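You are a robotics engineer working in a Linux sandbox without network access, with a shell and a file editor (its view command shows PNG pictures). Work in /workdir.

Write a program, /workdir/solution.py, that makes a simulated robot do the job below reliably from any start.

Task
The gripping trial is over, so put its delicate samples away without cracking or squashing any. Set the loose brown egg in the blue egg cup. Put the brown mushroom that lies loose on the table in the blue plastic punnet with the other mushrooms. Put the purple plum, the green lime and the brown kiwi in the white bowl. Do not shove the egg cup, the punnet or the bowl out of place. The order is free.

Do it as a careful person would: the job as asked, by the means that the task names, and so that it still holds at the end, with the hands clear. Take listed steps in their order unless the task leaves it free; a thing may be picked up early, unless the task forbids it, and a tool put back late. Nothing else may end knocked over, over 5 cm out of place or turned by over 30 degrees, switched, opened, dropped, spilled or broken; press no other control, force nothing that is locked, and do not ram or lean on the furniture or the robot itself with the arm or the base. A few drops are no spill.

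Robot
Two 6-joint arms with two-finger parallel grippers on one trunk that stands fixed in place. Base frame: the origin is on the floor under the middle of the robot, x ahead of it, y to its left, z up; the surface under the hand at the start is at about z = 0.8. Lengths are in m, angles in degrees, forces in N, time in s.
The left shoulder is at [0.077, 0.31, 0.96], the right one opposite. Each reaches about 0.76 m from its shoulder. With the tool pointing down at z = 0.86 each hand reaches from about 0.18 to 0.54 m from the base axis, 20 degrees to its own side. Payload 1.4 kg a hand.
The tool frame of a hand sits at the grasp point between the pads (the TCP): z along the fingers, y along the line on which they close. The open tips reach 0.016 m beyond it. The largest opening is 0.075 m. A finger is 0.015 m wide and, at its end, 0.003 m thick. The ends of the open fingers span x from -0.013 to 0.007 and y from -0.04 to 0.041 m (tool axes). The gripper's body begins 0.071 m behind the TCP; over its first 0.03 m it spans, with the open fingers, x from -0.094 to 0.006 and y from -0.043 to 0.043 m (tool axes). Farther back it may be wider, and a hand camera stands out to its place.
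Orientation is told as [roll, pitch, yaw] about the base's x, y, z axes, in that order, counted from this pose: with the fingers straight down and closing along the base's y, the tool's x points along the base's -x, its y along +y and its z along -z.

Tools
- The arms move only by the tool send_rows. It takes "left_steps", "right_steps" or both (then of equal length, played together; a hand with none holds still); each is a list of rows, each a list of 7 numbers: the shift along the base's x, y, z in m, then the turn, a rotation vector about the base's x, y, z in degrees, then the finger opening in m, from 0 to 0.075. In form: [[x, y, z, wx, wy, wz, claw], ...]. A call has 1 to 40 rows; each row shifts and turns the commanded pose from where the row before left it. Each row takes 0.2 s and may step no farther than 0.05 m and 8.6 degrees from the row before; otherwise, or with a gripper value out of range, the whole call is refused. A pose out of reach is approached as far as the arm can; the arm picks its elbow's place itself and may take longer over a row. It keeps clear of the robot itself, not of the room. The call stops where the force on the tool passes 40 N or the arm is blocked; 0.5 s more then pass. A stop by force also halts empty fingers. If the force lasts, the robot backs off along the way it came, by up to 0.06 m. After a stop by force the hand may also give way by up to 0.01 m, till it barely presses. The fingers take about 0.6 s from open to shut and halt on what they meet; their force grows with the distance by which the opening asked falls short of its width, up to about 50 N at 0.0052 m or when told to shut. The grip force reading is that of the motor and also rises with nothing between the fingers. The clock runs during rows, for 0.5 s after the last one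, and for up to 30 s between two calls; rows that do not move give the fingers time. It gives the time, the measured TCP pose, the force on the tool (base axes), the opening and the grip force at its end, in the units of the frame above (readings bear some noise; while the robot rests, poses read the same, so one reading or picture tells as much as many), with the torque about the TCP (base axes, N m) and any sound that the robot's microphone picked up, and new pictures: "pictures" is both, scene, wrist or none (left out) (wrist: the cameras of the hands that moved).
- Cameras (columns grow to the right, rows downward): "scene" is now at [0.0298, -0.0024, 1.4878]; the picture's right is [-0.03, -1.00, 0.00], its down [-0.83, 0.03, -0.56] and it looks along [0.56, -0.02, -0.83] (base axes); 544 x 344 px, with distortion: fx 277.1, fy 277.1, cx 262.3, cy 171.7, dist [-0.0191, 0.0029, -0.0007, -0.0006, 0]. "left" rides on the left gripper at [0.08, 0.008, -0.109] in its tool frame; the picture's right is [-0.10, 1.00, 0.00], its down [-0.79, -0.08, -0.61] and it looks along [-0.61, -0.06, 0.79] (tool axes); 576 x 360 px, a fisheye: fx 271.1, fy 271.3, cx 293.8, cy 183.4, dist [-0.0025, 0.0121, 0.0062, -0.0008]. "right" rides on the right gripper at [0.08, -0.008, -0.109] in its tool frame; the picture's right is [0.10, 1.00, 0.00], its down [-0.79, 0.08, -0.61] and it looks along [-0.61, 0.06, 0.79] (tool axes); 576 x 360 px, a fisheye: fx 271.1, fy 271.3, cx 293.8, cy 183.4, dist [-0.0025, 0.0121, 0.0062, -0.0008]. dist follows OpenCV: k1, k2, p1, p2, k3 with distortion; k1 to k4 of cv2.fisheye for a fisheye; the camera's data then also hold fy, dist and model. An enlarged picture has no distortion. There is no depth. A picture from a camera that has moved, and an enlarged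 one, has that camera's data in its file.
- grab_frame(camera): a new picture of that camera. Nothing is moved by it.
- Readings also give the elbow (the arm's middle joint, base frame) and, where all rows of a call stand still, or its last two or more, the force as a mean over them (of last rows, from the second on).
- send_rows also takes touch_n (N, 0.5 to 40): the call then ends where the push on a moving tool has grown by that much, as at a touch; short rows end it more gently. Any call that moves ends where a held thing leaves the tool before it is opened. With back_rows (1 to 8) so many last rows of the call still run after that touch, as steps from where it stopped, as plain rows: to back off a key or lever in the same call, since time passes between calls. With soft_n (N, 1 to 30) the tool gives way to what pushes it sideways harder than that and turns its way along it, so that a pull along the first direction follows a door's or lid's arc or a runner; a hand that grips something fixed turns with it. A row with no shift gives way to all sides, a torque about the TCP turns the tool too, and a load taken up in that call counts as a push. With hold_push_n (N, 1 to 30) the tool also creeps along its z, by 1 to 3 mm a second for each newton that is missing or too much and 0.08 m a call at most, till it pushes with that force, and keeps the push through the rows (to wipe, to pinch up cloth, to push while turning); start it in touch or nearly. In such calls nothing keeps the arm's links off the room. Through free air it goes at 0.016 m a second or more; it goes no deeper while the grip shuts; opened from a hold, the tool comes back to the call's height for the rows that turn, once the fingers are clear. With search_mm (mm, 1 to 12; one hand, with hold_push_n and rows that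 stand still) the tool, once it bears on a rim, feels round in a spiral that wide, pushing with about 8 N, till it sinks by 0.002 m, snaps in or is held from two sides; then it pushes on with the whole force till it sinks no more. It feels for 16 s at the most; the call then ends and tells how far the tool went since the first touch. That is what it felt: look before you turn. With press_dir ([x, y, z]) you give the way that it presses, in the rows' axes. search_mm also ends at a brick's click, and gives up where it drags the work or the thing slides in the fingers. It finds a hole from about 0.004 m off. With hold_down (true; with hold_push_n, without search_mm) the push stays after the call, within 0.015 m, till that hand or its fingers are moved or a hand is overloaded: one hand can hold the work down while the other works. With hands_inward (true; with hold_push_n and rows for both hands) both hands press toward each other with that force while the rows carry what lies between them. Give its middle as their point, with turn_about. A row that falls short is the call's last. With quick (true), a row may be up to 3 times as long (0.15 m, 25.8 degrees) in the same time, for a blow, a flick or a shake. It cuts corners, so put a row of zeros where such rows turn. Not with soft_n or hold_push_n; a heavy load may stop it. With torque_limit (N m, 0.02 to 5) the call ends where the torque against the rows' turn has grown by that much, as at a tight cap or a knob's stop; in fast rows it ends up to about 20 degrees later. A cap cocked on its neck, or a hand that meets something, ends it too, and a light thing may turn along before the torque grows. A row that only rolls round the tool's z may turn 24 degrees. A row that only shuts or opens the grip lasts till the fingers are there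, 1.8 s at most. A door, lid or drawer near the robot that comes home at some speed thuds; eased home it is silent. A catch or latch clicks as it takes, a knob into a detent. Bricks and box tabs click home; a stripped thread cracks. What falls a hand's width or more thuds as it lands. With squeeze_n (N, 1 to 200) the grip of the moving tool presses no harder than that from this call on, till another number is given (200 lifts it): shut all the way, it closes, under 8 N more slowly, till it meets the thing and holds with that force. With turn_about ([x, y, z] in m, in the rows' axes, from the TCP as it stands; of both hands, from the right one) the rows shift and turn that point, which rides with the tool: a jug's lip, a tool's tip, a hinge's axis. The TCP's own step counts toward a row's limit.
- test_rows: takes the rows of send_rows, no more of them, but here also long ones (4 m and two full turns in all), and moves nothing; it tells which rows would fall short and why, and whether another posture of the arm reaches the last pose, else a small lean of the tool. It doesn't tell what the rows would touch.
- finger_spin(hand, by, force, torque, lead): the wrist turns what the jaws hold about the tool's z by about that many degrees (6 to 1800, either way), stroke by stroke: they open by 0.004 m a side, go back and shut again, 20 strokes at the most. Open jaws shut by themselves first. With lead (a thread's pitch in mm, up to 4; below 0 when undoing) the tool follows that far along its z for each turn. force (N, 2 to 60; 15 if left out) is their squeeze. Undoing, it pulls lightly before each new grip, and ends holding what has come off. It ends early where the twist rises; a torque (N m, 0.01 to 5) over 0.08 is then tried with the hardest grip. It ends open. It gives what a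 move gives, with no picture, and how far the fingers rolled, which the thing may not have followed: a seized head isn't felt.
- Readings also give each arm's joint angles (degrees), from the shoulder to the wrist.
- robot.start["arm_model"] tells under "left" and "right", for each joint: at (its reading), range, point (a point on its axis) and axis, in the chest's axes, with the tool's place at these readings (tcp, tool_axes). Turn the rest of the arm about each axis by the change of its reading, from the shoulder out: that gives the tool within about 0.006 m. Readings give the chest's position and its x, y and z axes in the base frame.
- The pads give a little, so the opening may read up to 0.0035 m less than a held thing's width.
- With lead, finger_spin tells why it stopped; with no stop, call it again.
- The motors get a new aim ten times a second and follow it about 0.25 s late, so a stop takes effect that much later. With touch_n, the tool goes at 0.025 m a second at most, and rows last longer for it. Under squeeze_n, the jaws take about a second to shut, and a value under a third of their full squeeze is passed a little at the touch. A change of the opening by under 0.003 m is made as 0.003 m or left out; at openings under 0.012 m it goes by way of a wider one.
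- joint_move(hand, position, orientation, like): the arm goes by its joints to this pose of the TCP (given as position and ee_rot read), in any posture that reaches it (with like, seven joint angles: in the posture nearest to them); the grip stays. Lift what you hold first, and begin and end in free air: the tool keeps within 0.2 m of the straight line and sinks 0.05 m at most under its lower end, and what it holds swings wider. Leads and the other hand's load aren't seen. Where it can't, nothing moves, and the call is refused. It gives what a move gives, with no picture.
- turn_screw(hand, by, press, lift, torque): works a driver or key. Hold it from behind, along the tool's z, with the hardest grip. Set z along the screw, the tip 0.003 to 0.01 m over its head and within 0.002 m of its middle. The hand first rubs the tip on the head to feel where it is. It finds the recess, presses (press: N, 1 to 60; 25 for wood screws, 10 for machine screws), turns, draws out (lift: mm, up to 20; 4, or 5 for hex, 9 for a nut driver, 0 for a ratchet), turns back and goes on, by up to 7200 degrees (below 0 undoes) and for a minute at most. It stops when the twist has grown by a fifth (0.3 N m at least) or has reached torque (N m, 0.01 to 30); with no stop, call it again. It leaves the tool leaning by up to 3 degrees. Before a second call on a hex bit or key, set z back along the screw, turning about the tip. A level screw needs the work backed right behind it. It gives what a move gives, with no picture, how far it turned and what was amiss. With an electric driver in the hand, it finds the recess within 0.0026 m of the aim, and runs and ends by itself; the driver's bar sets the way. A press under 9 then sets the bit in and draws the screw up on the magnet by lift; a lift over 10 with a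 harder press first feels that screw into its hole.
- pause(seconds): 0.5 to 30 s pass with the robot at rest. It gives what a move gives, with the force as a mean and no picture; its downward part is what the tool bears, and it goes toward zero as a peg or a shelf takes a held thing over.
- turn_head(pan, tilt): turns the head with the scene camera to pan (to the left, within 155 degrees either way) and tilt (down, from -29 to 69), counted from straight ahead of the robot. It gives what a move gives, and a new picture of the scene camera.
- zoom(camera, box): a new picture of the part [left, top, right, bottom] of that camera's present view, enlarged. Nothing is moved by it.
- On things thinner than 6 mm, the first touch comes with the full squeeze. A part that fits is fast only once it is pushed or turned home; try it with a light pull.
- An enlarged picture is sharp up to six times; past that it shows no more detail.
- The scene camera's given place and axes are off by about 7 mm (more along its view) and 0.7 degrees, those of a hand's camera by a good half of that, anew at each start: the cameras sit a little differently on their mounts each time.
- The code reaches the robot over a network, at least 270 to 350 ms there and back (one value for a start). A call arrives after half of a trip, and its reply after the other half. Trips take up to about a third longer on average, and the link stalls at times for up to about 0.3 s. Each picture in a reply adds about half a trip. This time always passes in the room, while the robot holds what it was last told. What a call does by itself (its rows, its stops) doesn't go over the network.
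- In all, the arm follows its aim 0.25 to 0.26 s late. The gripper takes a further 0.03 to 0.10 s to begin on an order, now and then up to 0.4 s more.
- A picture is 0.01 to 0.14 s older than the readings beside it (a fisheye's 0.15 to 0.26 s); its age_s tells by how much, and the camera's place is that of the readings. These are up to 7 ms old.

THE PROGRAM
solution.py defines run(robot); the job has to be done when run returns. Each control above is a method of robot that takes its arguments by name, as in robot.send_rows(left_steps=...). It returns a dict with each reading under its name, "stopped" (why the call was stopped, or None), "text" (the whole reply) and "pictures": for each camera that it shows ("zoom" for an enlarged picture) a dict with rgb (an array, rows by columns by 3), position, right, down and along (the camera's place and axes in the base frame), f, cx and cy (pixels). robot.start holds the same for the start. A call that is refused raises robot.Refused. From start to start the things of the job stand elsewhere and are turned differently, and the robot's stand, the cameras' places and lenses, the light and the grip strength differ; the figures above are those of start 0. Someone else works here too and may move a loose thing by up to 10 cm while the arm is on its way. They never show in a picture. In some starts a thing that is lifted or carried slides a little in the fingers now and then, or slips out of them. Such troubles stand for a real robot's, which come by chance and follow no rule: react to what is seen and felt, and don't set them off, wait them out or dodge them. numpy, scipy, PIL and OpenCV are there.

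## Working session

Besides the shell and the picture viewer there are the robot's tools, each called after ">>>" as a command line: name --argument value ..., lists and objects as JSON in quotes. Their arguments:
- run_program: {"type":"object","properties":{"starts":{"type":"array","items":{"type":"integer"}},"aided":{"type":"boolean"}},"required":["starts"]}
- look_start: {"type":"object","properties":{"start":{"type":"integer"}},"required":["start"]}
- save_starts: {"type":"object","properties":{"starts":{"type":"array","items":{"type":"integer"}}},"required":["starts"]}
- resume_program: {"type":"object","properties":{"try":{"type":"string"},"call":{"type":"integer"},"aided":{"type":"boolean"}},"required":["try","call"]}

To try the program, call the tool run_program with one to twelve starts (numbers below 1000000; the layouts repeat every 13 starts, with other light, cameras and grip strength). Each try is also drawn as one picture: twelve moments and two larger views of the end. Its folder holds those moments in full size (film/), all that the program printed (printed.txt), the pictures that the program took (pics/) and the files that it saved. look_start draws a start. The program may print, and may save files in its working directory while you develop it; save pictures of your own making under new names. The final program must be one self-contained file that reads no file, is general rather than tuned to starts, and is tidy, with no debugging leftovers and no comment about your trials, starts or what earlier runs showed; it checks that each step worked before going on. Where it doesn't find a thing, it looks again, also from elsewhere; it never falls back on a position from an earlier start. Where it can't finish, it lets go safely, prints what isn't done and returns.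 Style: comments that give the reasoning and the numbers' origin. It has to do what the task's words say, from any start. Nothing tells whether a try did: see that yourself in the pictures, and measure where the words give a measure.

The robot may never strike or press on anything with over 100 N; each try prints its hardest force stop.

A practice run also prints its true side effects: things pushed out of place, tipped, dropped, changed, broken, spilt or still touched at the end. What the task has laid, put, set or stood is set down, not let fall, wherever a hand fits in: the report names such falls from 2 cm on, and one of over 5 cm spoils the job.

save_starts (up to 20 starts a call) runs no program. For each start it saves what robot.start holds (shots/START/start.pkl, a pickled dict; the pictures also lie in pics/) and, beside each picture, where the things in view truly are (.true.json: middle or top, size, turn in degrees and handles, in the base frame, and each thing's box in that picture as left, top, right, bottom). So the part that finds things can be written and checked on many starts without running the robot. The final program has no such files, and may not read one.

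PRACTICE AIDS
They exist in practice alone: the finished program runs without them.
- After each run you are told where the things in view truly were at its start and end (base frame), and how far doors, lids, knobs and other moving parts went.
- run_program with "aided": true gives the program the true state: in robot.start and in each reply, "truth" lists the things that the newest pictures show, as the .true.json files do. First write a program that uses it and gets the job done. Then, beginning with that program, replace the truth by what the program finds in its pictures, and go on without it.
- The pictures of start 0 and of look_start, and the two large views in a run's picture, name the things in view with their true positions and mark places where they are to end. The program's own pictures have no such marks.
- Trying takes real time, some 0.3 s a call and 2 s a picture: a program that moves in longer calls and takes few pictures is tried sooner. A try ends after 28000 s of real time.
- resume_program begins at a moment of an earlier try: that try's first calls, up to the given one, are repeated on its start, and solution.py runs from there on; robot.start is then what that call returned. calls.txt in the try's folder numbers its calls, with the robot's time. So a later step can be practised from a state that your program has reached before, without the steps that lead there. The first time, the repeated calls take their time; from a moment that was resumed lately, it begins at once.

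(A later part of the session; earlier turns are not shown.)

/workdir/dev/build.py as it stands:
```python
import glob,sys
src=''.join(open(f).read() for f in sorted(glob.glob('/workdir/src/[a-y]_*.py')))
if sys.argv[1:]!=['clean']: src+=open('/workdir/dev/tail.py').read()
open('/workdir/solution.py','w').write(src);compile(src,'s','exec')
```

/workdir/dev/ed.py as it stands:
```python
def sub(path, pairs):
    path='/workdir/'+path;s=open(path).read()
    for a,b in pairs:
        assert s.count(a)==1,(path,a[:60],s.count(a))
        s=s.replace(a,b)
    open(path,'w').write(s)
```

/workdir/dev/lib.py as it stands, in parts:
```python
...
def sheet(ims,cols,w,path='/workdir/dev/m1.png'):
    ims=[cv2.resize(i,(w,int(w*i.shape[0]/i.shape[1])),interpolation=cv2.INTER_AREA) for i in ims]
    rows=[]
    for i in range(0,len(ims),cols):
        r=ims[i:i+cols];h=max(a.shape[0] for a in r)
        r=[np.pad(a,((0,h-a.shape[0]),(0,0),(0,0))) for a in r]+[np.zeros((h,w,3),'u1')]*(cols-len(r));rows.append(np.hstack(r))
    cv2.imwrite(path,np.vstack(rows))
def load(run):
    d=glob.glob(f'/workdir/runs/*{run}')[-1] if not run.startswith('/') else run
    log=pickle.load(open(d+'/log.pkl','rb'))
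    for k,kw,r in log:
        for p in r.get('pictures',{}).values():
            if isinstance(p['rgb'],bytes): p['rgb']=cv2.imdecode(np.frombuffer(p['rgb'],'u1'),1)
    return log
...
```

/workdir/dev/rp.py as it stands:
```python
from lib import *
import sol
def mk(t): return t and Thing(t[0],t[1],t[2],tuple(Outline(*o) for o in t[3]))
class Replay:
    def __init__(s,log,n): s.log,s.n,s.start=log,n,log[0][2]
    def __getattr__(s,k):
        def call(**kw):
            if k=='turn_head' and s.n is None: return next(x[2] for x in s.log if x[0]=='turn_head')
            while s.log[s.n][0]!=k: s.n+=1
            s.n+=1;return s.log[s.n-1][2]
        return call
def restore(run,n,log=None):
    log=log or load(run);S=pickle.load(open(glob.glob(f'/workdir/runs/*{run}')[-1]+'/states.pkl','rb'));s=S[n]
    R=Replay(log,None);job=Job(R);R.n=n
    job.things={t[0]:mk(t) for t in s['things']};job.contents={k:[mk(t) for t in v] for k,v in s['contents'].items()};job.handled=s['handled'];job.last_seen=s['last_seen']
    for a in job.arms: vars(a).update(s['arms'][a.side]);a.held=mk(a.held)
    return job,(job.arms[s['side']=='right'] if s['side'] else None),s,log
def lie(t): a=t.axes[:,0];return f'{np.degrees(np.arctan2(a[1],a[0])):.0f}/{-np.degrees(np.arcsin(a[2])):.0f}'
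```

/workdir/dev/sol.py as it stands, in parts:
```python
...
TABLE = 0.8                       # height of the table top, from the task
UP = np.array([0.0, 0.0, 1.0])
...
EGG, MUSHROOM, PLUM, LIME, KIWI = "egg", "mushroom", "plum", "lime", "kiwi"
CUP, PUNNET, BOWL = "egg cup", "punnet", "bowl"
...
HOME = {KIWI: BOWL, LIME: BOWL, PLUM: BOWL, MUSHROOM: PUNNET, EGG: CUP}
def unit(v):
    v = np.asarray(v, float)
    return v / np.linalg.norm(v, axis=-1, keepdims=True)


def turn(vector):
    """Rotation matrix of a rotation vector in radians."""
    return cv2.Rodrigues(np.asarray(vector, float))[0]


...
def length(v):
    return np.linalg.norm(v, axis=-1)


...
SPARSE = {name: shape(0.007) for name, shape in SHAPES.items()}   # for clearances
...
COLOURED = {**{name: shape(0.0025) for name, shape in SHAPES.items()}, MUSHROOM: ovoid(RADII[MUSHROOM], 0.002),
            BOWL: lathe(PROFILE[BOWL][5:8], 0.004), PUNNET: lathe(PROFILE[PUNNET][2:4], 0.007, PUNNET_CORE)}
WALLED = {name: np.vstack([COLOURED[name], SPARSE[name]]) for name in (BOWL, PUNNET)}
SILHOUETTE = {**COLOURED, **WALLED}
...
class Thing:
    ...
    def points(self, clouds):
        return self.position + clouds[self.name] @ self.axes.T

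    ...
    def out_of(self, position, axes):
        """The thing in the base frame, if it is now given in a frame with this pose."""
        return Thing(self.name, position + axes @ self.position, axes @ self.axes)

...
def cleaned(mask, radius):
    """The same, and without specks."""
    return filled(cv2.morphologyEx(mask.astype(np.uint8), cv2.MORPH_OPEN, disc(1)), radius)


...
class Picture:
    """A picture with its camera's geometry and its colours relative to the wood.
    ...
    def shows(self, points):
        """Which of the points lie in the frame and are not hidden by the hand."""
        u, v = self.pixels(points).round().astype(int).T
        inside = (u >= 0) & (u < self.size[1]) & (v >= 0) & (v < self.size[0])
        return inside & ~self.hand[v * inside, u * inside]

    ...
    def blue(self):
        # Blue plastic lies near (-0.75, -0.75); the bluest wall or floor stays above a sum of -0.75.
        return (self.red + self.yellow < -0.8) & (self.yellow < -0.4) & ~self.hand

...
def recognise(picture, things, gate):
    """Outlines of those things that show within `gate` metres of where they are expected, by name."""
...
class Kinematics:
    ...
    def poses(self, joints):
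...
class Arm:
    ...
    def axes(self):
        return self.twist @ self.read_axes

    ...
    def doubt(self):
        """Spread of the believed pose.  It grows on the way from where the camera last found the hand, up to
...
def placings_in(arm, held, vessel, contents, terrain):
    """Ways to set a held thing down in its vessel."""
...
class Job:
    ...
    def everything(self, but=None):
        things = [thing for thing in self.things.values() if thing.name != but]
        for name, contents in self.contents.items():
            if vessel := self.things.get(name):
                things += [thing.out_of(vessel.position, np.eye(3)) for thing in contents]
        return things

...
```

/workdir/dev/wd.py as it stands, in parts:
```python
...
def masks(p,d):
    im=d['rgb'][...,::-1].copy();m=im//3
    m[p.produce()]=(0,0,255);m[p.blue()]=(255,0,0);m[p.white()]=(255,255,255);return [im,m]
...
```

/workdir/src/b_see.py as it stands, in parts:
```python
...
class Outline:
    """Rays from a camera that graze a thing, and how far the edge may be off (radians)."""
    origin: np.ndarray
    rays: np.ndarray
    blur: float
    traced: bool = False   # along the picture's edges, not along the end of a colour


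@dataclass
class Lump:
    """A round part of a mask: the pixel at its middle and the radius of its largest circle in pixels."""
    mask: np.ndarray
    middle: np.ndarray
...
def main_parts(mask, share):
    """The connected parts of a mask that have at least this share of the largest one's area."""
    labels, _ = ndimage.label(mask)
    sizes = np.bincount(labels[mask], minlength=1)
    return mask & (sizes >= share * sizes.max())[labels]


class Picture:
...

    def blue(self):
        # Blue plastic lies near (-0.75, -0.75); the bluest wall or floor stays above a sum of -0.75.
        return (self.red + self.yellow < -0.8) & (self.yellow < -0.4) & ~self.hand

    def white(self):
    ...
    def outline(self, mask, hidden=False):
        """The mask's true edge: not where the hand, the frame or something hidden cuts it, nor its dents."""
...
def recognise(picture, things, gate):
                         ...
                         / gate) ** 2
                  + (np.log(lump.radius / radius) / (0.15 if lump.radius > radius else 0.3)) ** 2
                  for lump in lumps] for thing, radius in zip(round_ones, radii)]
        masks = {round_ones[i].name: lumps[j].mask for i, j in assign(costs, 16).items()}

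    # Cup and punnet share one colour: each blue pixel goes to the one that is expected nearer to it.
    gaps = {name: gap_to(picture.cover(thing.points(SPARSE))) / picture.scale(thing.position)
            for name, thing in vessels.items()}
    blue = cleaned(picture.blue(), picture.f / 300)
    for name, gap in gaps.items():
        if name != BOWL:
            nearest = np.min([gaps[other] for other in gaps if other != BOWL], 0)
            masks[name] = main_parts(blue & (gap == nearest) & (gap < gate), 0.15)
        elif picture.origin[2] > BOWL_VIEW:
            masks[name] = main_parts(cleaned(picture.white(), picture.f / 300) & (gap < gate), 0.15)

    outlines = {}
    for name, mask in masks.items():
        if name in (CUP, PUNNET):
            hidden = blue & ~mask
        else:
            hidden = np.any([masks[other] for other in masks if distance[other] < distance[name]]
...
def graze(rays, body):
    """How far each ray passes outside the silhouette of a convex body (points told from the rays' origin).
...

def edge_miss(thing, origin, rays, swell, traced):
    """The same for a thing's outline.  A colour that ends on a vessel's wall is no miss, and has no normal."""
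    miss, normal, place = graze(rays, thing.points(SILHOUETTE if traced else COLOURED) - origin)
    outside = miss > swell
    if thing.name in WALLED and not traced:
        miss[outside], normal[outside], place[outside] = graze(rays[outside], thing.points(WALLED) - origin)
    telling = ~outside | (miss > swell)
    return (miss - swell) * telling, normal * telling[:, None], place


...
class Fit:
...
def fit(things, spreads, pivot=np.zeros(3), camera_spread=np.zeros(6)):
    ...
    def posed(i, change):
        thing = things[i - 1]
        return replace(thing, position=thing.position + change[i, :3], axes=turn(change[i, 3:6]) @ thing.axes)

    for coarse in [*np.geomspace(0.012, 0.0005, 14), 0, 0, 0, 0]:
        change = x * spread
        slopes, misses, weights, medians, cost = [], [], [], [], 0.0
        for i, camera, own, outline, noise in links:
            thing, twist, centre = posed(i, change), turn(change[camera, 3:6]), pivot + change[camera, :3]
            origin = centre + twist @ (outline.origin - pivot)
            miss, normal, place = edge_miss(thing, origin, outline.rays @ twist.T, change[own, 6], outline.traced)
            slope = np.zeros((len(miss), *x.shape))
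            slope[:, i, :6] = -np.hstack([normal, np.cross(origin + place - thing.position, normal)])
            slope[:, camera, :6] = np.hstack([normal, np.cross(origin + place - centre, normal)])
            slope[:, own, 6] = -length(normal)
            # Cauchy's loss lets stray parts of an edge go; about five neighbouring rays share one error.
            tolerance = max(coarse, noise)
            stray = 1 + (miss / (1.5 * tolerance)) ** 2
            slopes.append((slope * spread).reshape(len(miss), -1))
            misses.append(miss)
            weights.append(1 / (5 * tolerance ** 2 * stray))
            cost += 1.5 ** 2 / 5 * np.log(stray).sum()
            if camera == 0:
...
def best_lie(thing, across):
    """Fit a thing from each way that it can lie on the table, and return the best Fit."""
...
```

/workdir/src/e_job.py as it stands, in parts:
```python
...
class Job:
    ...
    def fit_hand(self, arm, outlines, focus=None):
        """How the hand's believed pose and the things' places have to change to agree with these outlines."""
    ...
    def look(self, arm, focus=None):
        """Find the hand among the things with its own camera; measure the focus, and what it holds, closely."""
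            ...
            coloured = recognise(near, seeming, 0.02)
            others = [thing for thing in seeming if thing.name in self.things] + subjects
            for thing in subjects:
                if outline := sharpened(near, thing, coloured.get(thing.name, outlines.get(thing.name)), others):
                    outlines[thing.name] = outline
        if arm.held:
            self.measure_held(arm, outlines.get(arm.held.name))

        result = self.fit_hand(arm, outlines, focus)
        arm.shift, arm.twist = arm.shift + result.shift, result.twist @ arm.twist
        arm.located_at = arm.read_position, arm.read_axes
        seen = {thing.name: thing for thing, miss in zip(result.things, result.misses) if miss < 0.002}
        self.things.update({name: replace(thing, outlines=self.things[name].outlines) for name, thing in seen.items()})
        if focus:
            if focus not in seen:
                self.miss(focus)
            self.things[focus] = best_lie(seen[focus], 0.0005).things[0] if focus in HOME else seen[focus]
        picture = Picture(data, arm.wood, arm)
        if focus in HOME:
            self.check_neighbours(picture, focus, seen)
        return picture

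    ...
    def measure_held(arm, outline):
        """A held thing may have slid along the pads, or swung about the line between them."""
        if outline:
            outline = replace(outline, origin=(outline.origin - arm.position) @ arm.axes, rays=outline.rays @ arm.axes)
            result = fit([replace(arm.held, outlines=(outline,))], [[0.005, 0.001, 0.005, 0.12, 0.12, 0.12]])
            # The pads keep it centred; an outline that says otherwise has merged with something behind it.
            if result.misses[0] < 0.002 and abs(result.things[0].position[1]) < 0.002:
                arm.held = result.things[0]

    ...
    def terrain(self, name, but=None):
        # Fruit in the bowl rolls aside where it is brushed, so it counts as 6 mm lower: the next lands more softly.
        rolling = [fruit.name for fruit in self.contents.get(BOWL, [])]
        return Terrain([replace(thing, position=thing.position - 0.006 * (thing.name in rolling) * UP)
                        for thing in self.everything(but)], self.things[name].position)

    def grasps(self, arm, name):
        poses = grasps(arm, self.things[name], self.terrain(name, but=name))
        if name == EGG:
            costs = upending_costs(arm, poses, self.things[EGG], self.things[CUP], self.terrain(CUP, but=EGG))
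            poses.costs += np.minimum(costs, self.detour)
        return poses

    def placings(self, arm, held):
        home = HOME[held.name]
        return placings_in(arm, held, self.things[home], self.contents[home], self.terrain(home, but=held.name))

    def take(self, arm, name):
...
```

View /workdir/dev/m1.png

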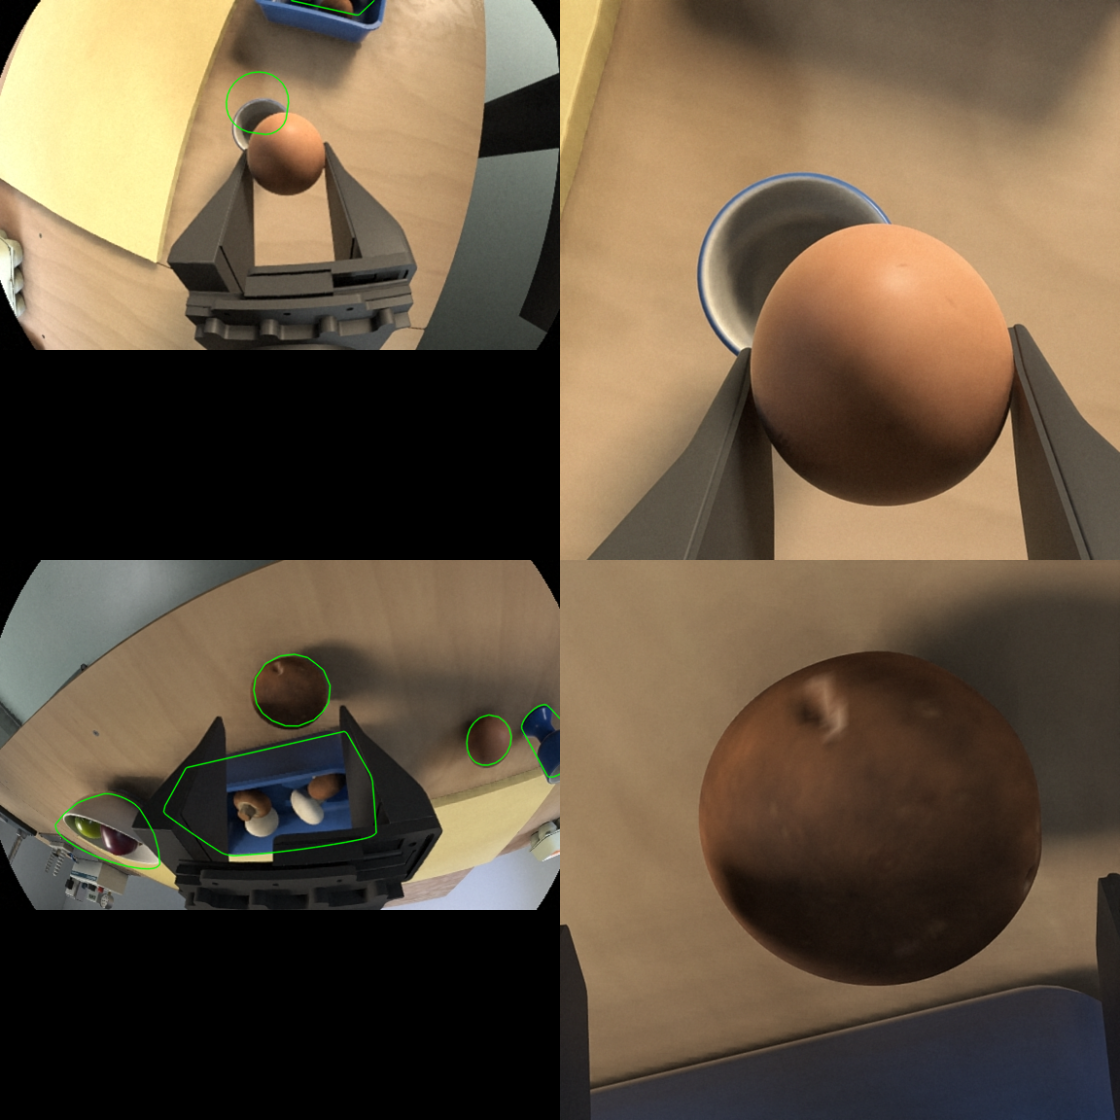

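```bash
cd /workdir/dev; python - <<'E'
from rp import *
job,arm,s,log=restore('027_start76',141)
ims=[]
for n,key in ((141,'left'),(142,'zoom')):
    d=log[n][2]['pictures'][key];pic=Picture(d,arm.wood,arm);b=pic.blue();c=cleaned(b,pic.f/300)
    o=recognise(pic,job.everything(),0.02 if key=='zoom' else 0.025+3*arm.doubt()[0]);print(key,pic.f,pic.size,{k:len(v.rays) for k,v in o.items()},arm.doubt(),[round(pic.shows(t.points(SPARSE)).mean(),2) for t in job.things.values()])
    im=d['rgb'][...,::-1].copy();im[b]=(0,255,255);im[c]=(0,0,255);ims.append(im)
    if key=='zoom':
        v,u=np.nonzero((pic.red+pic.yellow<-0.5));print(len(v),b.sum(),np.percentile((pic.red+pic.yellow)[v,u],[5,25,50]),np.percentile(pic.yellow[v,u],[5,25,50]))
sheet(ims,2,500)
E
```

```text
left 271.1 (360, 576) {'egg': 53} [0. 0. 0. 0. 0. 0.] [np.float64(0.06), np.float64(0.0), np.float64(1.0)]
zoom 905.9 (576, 576) {'egg': 55} [0. 0. 0. 0. 0. 0.] [np.float64(0.0), np.float64(0.0), np.float64(1.0)]
1712 190 [-0.8 -0.8 -0.7] [-0.5 -0.5 -0.4]
```

View /workdir/dev/m1.png

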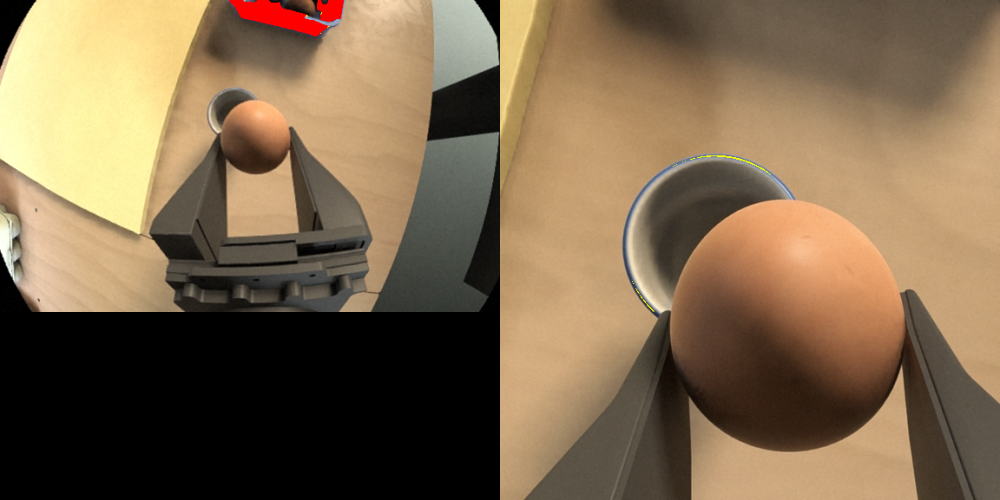

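```bash
cd /workdir/dev; python - <<'E'
from ed import sub
sub('src/b_see.py',[
("""    traced: bool = False   # along the picture's edges, not along the end of a colour

""","""    traced: bool = False   # along the picture's edges, not along the end of a colour

    def moved(self, shift, twist, pivot):
        \"\"\"The same sighting, if the camera was shifted by that much and turned about the pivot.\"\"\"
        return replace(self, origin=pivot + shift + twist @ (self.origin - pivot), rays=self.rays @ twist.T)

"""),
("""    def blue(self):
        # Blue plastic lies near (-0.75, -0.75); the bluest wall or floor stays above a sum of -0.75.
        return (self.red + self.yellow < -0.8) & (self.yellow < -0.4) & ~self.hand
""","""    def blue(self, strength=0.8):
        # Blue plastic lies near (-0.75, -0.75); the bluest wall or floor stays above a sum of -0.75.
        return (self.red + self.yellow < -strength) & (self.yellow < -strength / 2) & ~self.hand
"""),
("""    blue = cleaned(picture.blue(), picture.f / 300)
""","""    # From above only the cup's thin rim is blue, and blur pales it.  But then there is no wall or floor behind it.
    from_above = CUP in vessels and unit(picture.origin - vessels[CUP].position)[2] > 0.9
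    blue = cleaned(picture.blue(0.5) if from_above else picture.blue(), picture.f / 300)
"""),
("""            thing, twist, centre = posed(i, change), turn(change[camera, 3:6]), pivot + change[camera, :3]
            origin = centre + twist @ (outline.origin - pivot)
            miss, normal, place = edge_miss(thing, origin, outline.rays @ twist.T, change[own, 6], outline.traced)
            slope = np.zeros((len(miss), *x.shape))
            slope[:, i, :6] = -np.hstack([normal, np.cross(origin + place - thing.position, normal)])
            slope[:, camera, :6] = np.hstack([normal, np.cross(origin + place - centre, normal)])
""","""            thing, shift = posed(i, change), change[camera, :3]
            miss, normal, place = edge_miss(thing, outline.moved(shift, turn(change[camera, 3:6]), pivot),
                                            change[own, 6])
            slope = np.zeros((len(miss), *x.shape))
            slope[:, i, :6] = -np.hstack([normal, np.cross(place - thing.position, normal)])
            slope[:, camera, :6] = np.hstack([normal, np.cross(place - pivot - shift, normal)])
"""),
("""def edge_miss(thing, origin, rays, swell, traced):
    \"\"\"The same for a thing's outline.  A colour that ends on a vessel's wall is no miss, and has no normal.\"\"\"
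    miss, normal, place = graze(rays, thing.points(SILHOUETTE if traced else COLOURED) - origin)
    outside = miss > swell
    if thing.name in WALLED and not traced:
""","""def edge_miss(thing, outline, swell):
    \"\"\"The same for a thing's outline.  A colour that ends on a vessel's wall is no miss, and has no normal.\"\"\"
    origin, rays = outline.origin, outline.rays
    miss, normal, place = graze(rays, thing.points(SILHOUETTE if outline.traced else COLOURED) - origin)
    outside = miss > swell
    if thing.name in WALLED and not outline.traced:
"""),
("""normal * telling[:, None], place
""","""normal * telling[:, None], origin + place
"""),
])
sub('src/e_job.py',[
("""        result = self.fit_hand(arm, outlines, focus)
        arm.shift, arm.twist = arm.shift + result.shift, result.twist @ arm.twist
        arm.located_at = arm.read_position, arm.read_axes
        seen = {thing.name: thing for thing, miss in zip(result.things, result.misses) if miss < 0.002}
        self.things.update({name: replace(thing, outlines=self.things[name].outlines) for name, thing in seen.items()})
        if focus:
            if focus not in seen:
                self.miss(focus)
            self.things[focus] = best_lie(seen[focus], 0.0005).things[0] if focus in HOME else seen[focus]
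        picture""","""        result, seen = self.fit_hand(arm, outlines, focus), set()
        for thing, miss in zip(result.things, result.misses):
            newest, *older = thing.outlines
            thing = replace(thing, outlines=self.things[thing.name].outlines)
            if thing.name == focus and focus in HOME:   # from this side it may turn out to lie another way
                sightings = newest.moved(result.shift, result.twist, arm.position), *older
                lie = best_lie(replace(thing, outlines=sightings), 0.001)
                thing, miss = lie.things[0], lie.misses[0]
            if miss < 0.002:
                self.things[thing.name] = thing
                seen.add(thing.name)
        arm.shift, arm.twist = arm.shift + result.shift, result.twist @ arm.twist
        arm.located_at = arm.read_position, arm.read_axes
        if focus and focus not in seen:
            self.miss(focus)
        picture"""),
("""            outline = replace(outline, origin=(outline.origin - arm.position) @ arm.axes, rays=outline.rays @ arm.axes)
""","""            outline = outline.moved(-arm.position, arm.axes.T, arm.position)   # into the tool frame
"""),
])
E
cat > chain.py <<'E'
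from rp import *
import importlib.util,multiprocessing as mp
def mod(p):
    sp=importlib.util.spec_from_file_location('old',p);m=importlib.util.module_from_spec(sp);sys.modules['old']=m;sp.loader.exec_module(m);return m
def one(d):
    run=d.split('/')[-1];log=load(run);S=pickle.load(open(d+'/states.pkl','rb'));ns=sorted(S);out=[];key=None;job=None
    base=restore(run,ns[0],log)[0]
    for i,n in enumerate(ns):
        s=S[n]
        if s['call']!='look' or s['focus'] not in FOC: key=None;continue
        a=s['arms'][s['side']];arm=base.arms[s['side']=='right'];job=base;job.robot.n=n
        if key!=(s['side'],s['focus']):
            job.things={t[0]:mk(t) for t in s['things']};job.contents={k:[mk(t) for t in v] for k,v in s['contents'].items()};job.astray=[]
            vars(arm).update(a);arm.held=mk(arm.held);k=0
        else: arm.read_position,arm.read_axes,arm.opening=a['read_position'],a['read_axes'],a['opening'];k+=1
        key=s['side'],s['focus'];job.check_neighbours=lambda *a:None
        try: job.look(arm,s['focus'])
        except Setback as e: out.append((run,n,s['focus'],k,None));key=None;continue
        T=job.things[s['focus']];nx=S[ns[i+1]] if i+1<len(ns) else s
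        old=[mk(t) for t in nx['things'] if t[0]==s['focus']];tr=s['truth'].get(s['focus'])
        rel=T.position-arm.shift;ro=old[0].position-nx['arms'][s['side']]['shift'] if old else None
        out.append((run,n,s['focus'],k,rel,ro,T.position,old[0].position if old else None,T.axes,old[0].axes if old else None,tr))
    return out
FOC=set(HOME)|{CUP}
if __name__=='__main__':
    ds=[d for d in sorted(glob.glob('/workdir/runs/*')) if any(d.split('/')[-1].startswith(a) for a in sys.argv[1:])]
    with mp.Pool(2) as p: R=sum(p.map(one,ds,1),[])
    pickle.dump(R,open('/tmp/chain.pkl','wb'))
E
cat > chain2.py <<'E'
from lib import *
R=pickle.load(open('/tmp/chain.pkl','rb'))
print('miss',[r[:4] for r in R if r[4] is None]);R=[r for r in R if r[4] is not None]
P=lambda v:np.percentile(v,[50,90,100]).round(1)
for f in [*HOME,CUP]:
    A=[r for r in R if r[2]==f];B=[r for r in A if r[5] is not None]
    st=[(length(a[6]-b[6])*1e3,length(a[7]-b[7])*1e3) for a,b in zip(B,B[1:]) if b[3]==a[3]+1 and a[0]==b[0]]
    s=f'{f} {len(A)} rel diff {P([length(r[4]-r[5])*1e3 for r in B])}'
    if st: s+=f' step new {P([a for a,b in st])} old {P([b for a,b in st])}'
    if f in(EGG,MUSHROOM):
        ax=0 if f==EGG else 2;t=lambda a:np.degrees(np.arccos(a[2,ax]))
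        s+=f' tilt err new {P([abs(t(r[8])-r[10].get("tilt",0)) for r in A])} old {P([abs(t(r[9])-r[10].get("tilt",0)) for r in B])}'
    print(s)
E
export OMP_NUM_THREADS=1; time python chain.py 027 026_start76 026_start9; python chain2.py
```

```text
miss [('027_start128', 97, 'mushroom', 1)]
kiwi 30 rel diff [ 6.9 11.5 13.6] step new [0.9 1.2 1.3] old [11.9 12.7 12.9]
lime 28 rel diff [6.6 8.7 9.4]
plum 29 rel diff [5.1 6.1 9.9] step new [1. 1. 1.] old [12.3 12.3 12.3]
mushroom 41 rel diff [ 2.9 12.6 14.8] step new [1.6 3.9 4.5] old [ 9.3 10.  10.1] tilt err new [ 4.2 11.7 12.7] old [ 5.5 11.5 55.6]
egg 43 rel diff [ 4.2 13.  18.4] step new [1.4 3.3 3.6] old [ 9.  13.4 15.6] tilt err new [ 1.5 17.2 26.6] old [ 2.3 19.9 31.4]
egg cup 31 rel diff [ 0.7  4.2 19.3] step new [1.6 2.9 3.3] old [1.1 2.2 2.9]
real	0m58.428s
user	1m49.044s
sys	0m1.422s
```

```bash
cd /workdir/dev; python - <<'E'
from lib import *
R=[r for r in pickle.load(open('/tmp/chain.pkl','rb')) if r[4] is not None]
for f in (KIWI,LIME,PLUM,MUSHROOM,EGG,CUP):
    print(f,*[f"k{k}:{np.percentile(v,[50,90,100]).round(1)}n{len(v)}" for k in range(4) if (v:=[length(r[4]-r[5])*1e3 for r in R if r[2]==f and r[3]==k and r[5] is not None])])
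for r in R:
    if r[2]==EGG and r[10]['tilt']<70 : print(r[0][-3:],r[1],lie_ if (lie_:=None) else '',*[f'{np.degrees(np.arctan2(a[1,0],a[0,0])):.0f}/{-np.degrees(np.arcsin(a[2,0])):.0f}' for a in r[8:10] if a is not None],end=' | ')
print()
for r in R:
    if r[2]==EGG and r[10]['tilt']>70 and abs(np.degrees(np.arccos(r[8][2,0]))-r[10]['tilt'])>6: print(r[:4],np.degrees(np.arccos(r[8][2,0])).round(),r[10]['tilt'])
    if r[2]==MUSHROOM and r[0]=='027_start128': print(r[1],r[8][:,2].round(2).tolist(),end=' ')
print()
for r in R:
    if r[2]==CUP and r[5] is not None and length(r[4]-r[5])>0.004: print(r[:4],(r[4]-r[5])*1e3)
E
```

```text
kiwi k0:[ 7.1 12.1 13.6]n14 k1:[1.8 2.6 2.8]n2
lime k0:[6.6 8.7 9.4]n14
plum k0:[5.1 6.1 9.9]n14 k1:[5.1 5.1 5.1]n1
mushroom k0:[ 2.4 12.8 14.8]n23 k1:[3.  3.8 4. ]n5
egg k0:[ 9.3 13.4 18.4]n15 k1:[3.5 4.5 5.4]n8 k2:[6.9 9.2 9.7]n2 k3:[3.3 3.9 4.1]n2
egg cup k0:[ 1.7  4.6 19.3]n15 k1:[0.6 3.9 4.3]n14 k2:[0.1 0.1 0.1]n2
t76 122  -107/-59 -107/-57 | t76 126  -114/-66 -123/-70 | t76 131  -106/-58 -111/-65 | t76 136  -114/-65 -113/-63 | t76 141  -110/-63 | 115 123  -98/-35 -100/-37 | 115 127  -101/-40 -101/-36 | 115 131  -101/-39 | 128 110  -97/-36 -102/-37 | 128 114  -97/-37 -98/-34 | 128 119  -98/-38 -115/-56 | 128 124  -98/-38 -98/-35 | 128 129  -98/-38 -98/-35 | 128 133  -98/-38 | t76 124  -98/-36 -103/-41 | t76 128  -108/-49 -102/-38 | t76 132  -109/-51 | 
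92 [-0.11, -0.12, 0.99] 104 [-0.3, 0.73, 0.61] 159 [-0.31, 0.73, 0.6] 166 [-0.3, 0.73, 0.61] 173 [-0.31, 0.73, 0.61] 180 [-0.31, 0.73, 0.61] 187 [-0.3, 0.73, 0.61] 193 [-0.31, 0.73, 0.61] 
('027_start112', 139, 'egg cup', 0) [-2.5  1.4  3. ]
('027_start112', 142, 'egg cup', 1) [-0.4 -0.1  4.3]
('027_start128', 141, 'egg cup', 0) [-3.2  1.5  3.3]
('027_start128', 145, 'egg cup', 1) [-1.5  0.9  3.9]
('027_start76', 141, 'egg cup', 0) [-8.2 16.7 -5.2]
('027_start76', 175, 'egg cup', 0) [-2.9  2.4  1.5]
```

```bash
cd /workdir/dev; cat > cupch.py <<'E'
import chain
from chain import *
chain.FOC={CUP}
def one2(a):
    d,pale=a;b=Picture.blue;lk=Job.look;out=[]
    if pale is None: Picture.blue=lambda s,strength=0.8:b(s)
    else: Picture.blue=lambda s,strength=0.8:b(s,0.8 if strength==0.8 else pale)
    def look(j,arm,f):
        n=j.robot.n;r=lk(j,arm,f);tr={NM[t['name']]:np.array(t['centre']) for t in j.robot.log[n][2]['truth'] if t['name'] in NM and t['centre'][0]<.95}
        if arm.held and EGG in tr and CUP in tr:
            e=arm.held.out_of(arm.position,arm.axes).position-j.things[CUP].position-(tr[EGG]-[*tr[CUP][:2],TABLE]);out.append((d[-12:],n,e*1e3))
        return r
    Job.look=look
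    try: one(d)
    finally: Picture.blue,Job.look=b,lk
    return out
ds=[d for d in sorted(glob.glob('/workdir/runs/*')) if d.split('/')[-1][:3] in ('024','026','027')]
Z={}
for pale in (None,0.5,0.62):
    with mp.Pool(2) as p: R=sum(p.map(one2,[(d,pale) for d in ds],1),[])
    E=np.array([r[2] for r in R]);print(pale,len(R),'xy',np.percentile(length(E[:,:2]),[50,90,100]),'z',np.percentile(E[:,2],[0,10,50,90,100]));Z[pale]={r[:2]:r[2] for r in R}
for k in Z[0.5]:
    if k not in Z[None] or length(Z[None][k]-Z[0.5][k])>1.5: print(k,Z[None].get(k),Z[0.5][k],Z[0.62].get(k))
E
export OMP_NUM_THREADS=1; time python cupch.py
```

```text
None 67 xy [2.7 5.  6. ] z [-4.7 -1.8 -0.1  3.9  8.8]
0.5 68 xy [2.6 5.  6. ] z [-7.6 -2.5 -0.3  3.9  9.1]
0.62 68 xy [2.6 5.  6. ] z [-6.8 -2.3 -0.4  3.9  8.6]
('/024_start88', 139) [-1.2  0.9 -0.4] [-1.2 -0.8 -1.7] [-1.   0.5 -0.8]
('/026_start74', 144) [-4.1 -0.8  6.4] [-1.6 -0.2  5.4] [-1.4 -0.1  5.1]
('027_start110', 137) [-1.9 -0.9  1.1] [ 0.4 -3.   0.9] [ 0.1 -2.9  0.7]
('027_start110', 140) [-0.2 -0.1  0.3] [ 0.3 -0.7 -1.9] [ 0.2 -0.7 -1.4]
('027_start112', 139) [-3.7  3.  -1.8] [-1.5  1.7 -4.9] [-2.5  2.  -3.5]
('027_start112', 142) [-3.9  0.5 -1.7] [-3.5  0.5 -6.1] [-3.5  0.5 -4.7]
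('027_start115', 139) [-2.5  4.1  1. ] [0.9 1.5 0.4] [0.9 2.  0.5]
('027_start115', 143) [-0.3  3.4  2.7] [1.  2.6 0.9] [1.1 2.7 1. ]
('027_start116', 138) [-3.3  0.5 -0.1] [-4.5  1.9 -0.7] [-4.   1.7 -0.5]
('027_start128', 141) [ 1.4  2.  -1.7] [ 4.7  0.5 -4.9] [ 4.4  0.7 -4.2]
('027_start128', 145) [-0.3  3.1 -3.9] [ 1.1  2.2 -7.6] [ 0.9  2.4 -6.8]
('/027_start76', 141) None [-1.1 -3.9  3.5] [-1.2 -3.9  3.6]
('/027_start76', 175) [-1.8  0.6  2.7] [ 1.4 -1.8  1.7] [ 1.3 -1.3  2.5]
('/027_start76', 178) [-1.  4.  6.] [0.1 2.8 3.8] [0.1 3.  4.8]
real	1m2.077s
user	1m56.450s
sys	0m3.849s
```

```bash
cd /workdir/dev; python - <<'E'
from ed import sub
sub('src/b_see.py',[
("""    # From above only the cup's thin rim is blue, and blur pales it.  But then there is no wall or floor behind it.
    from_above = CUP in vessels and unit(picture.origin - vessels[CUP].position)[2] > 0.9
    blue = cleaned(picture.blue(0.5) if from_above else picture.blue(), picture.f / 300)
""","""    blue = cleaned(picture.blue(), picture.f / 300)
"""),
("""            masks[name] = main_parts(blue & (gap == nearest) & (gap < gate), 0.15)
""","""            # From above only the cup's thin rim is blue, and blur pales it; but then no wall or floor is behind it.
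            from_above = name == CUP and unit(picture.origin - vessels[CUP].position)[2] > 0.9
            colour = cleaned(picture.blue(0.55), picture.f / 300) if from_above else blue
            masks[name] = main_parts(colour & (gap == nearest) & (gap < gate), 0.15)
"""),
])
E
sed -i 's/for pale in (None,0.5,0.62)/for pale in (None,0.5)/; s/,Z\[0.62\].get(k)//' cupch.py; sed -i 's/Picture.blue=lambda s,strength=0.8:b(s,0.8 if strength==0.8 else pale)/pass/' cupch.py;  export OMP_NUM_THREADS=1; python cupch.py
```

```text
None 67 xy [2.7 5.  6. ] z [-4.7 -1.8 -0.1  3.9  8.8]
0.5 68 xy [2.7 5.  6. ] z [-5.3 -1.9 -0.1  4.   8.7]
('/026_start74', 144) [-4.1 -0.8  6.4] [-1.6 -0.2  5.3]
('027_start108', 141) [0.7 2.4 0.6] [-0.5  1.5 -0. ]
('027_start115', 139) [-2.5  4.1  1. ] [-1.1  3.7  0.6]
('027_start128', 141) [ 1.4  2.  -1.7] [ 1.9  2.1 -3.3]
('/027_start76', 141) None [-1.1 -3.9  3.4]
```

```bash
cd /workdir/dev; python - <<'E'
from ed import sub
sub('src/e_job.py',[
("""    def grasps(self, arm, name):
""","""    def varied(self, poses, name):
        \"\"\"What has failed twice may fail again in the same way, so each further attempt favours another heading.\"\"\"
        further = max(self.attempts[name] - 2, 0)
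        favoured = turn(2.4 * further * UP)[0]   # steps of 2.4 radians spread evenly round the circle
        return replace(poses, costs=poses.costs + 3 * min(further, 2) * (1 - poses.axes[:, :, 0] @ favoured))

    def grasps(self, arm, name):
"""),
("""            poses.costs += np.minimum(costs, self.detour)
        return poses
""","""            poses.costs += np.minimum(costs, self.detour)
        return self.varied(poses, name)
"""),
("""        return placings_in(arm, held, self.things[home], self.contents[home], self.terrain(home, but=held.name))
""","""        poses = placings_in(arm, held, self.things[home], self.contents[home], self.terrain(home, but=held.name))
        return self.varied(poses, held.name)
"""),
])
E
python build.py
```

```text
(no output)
```

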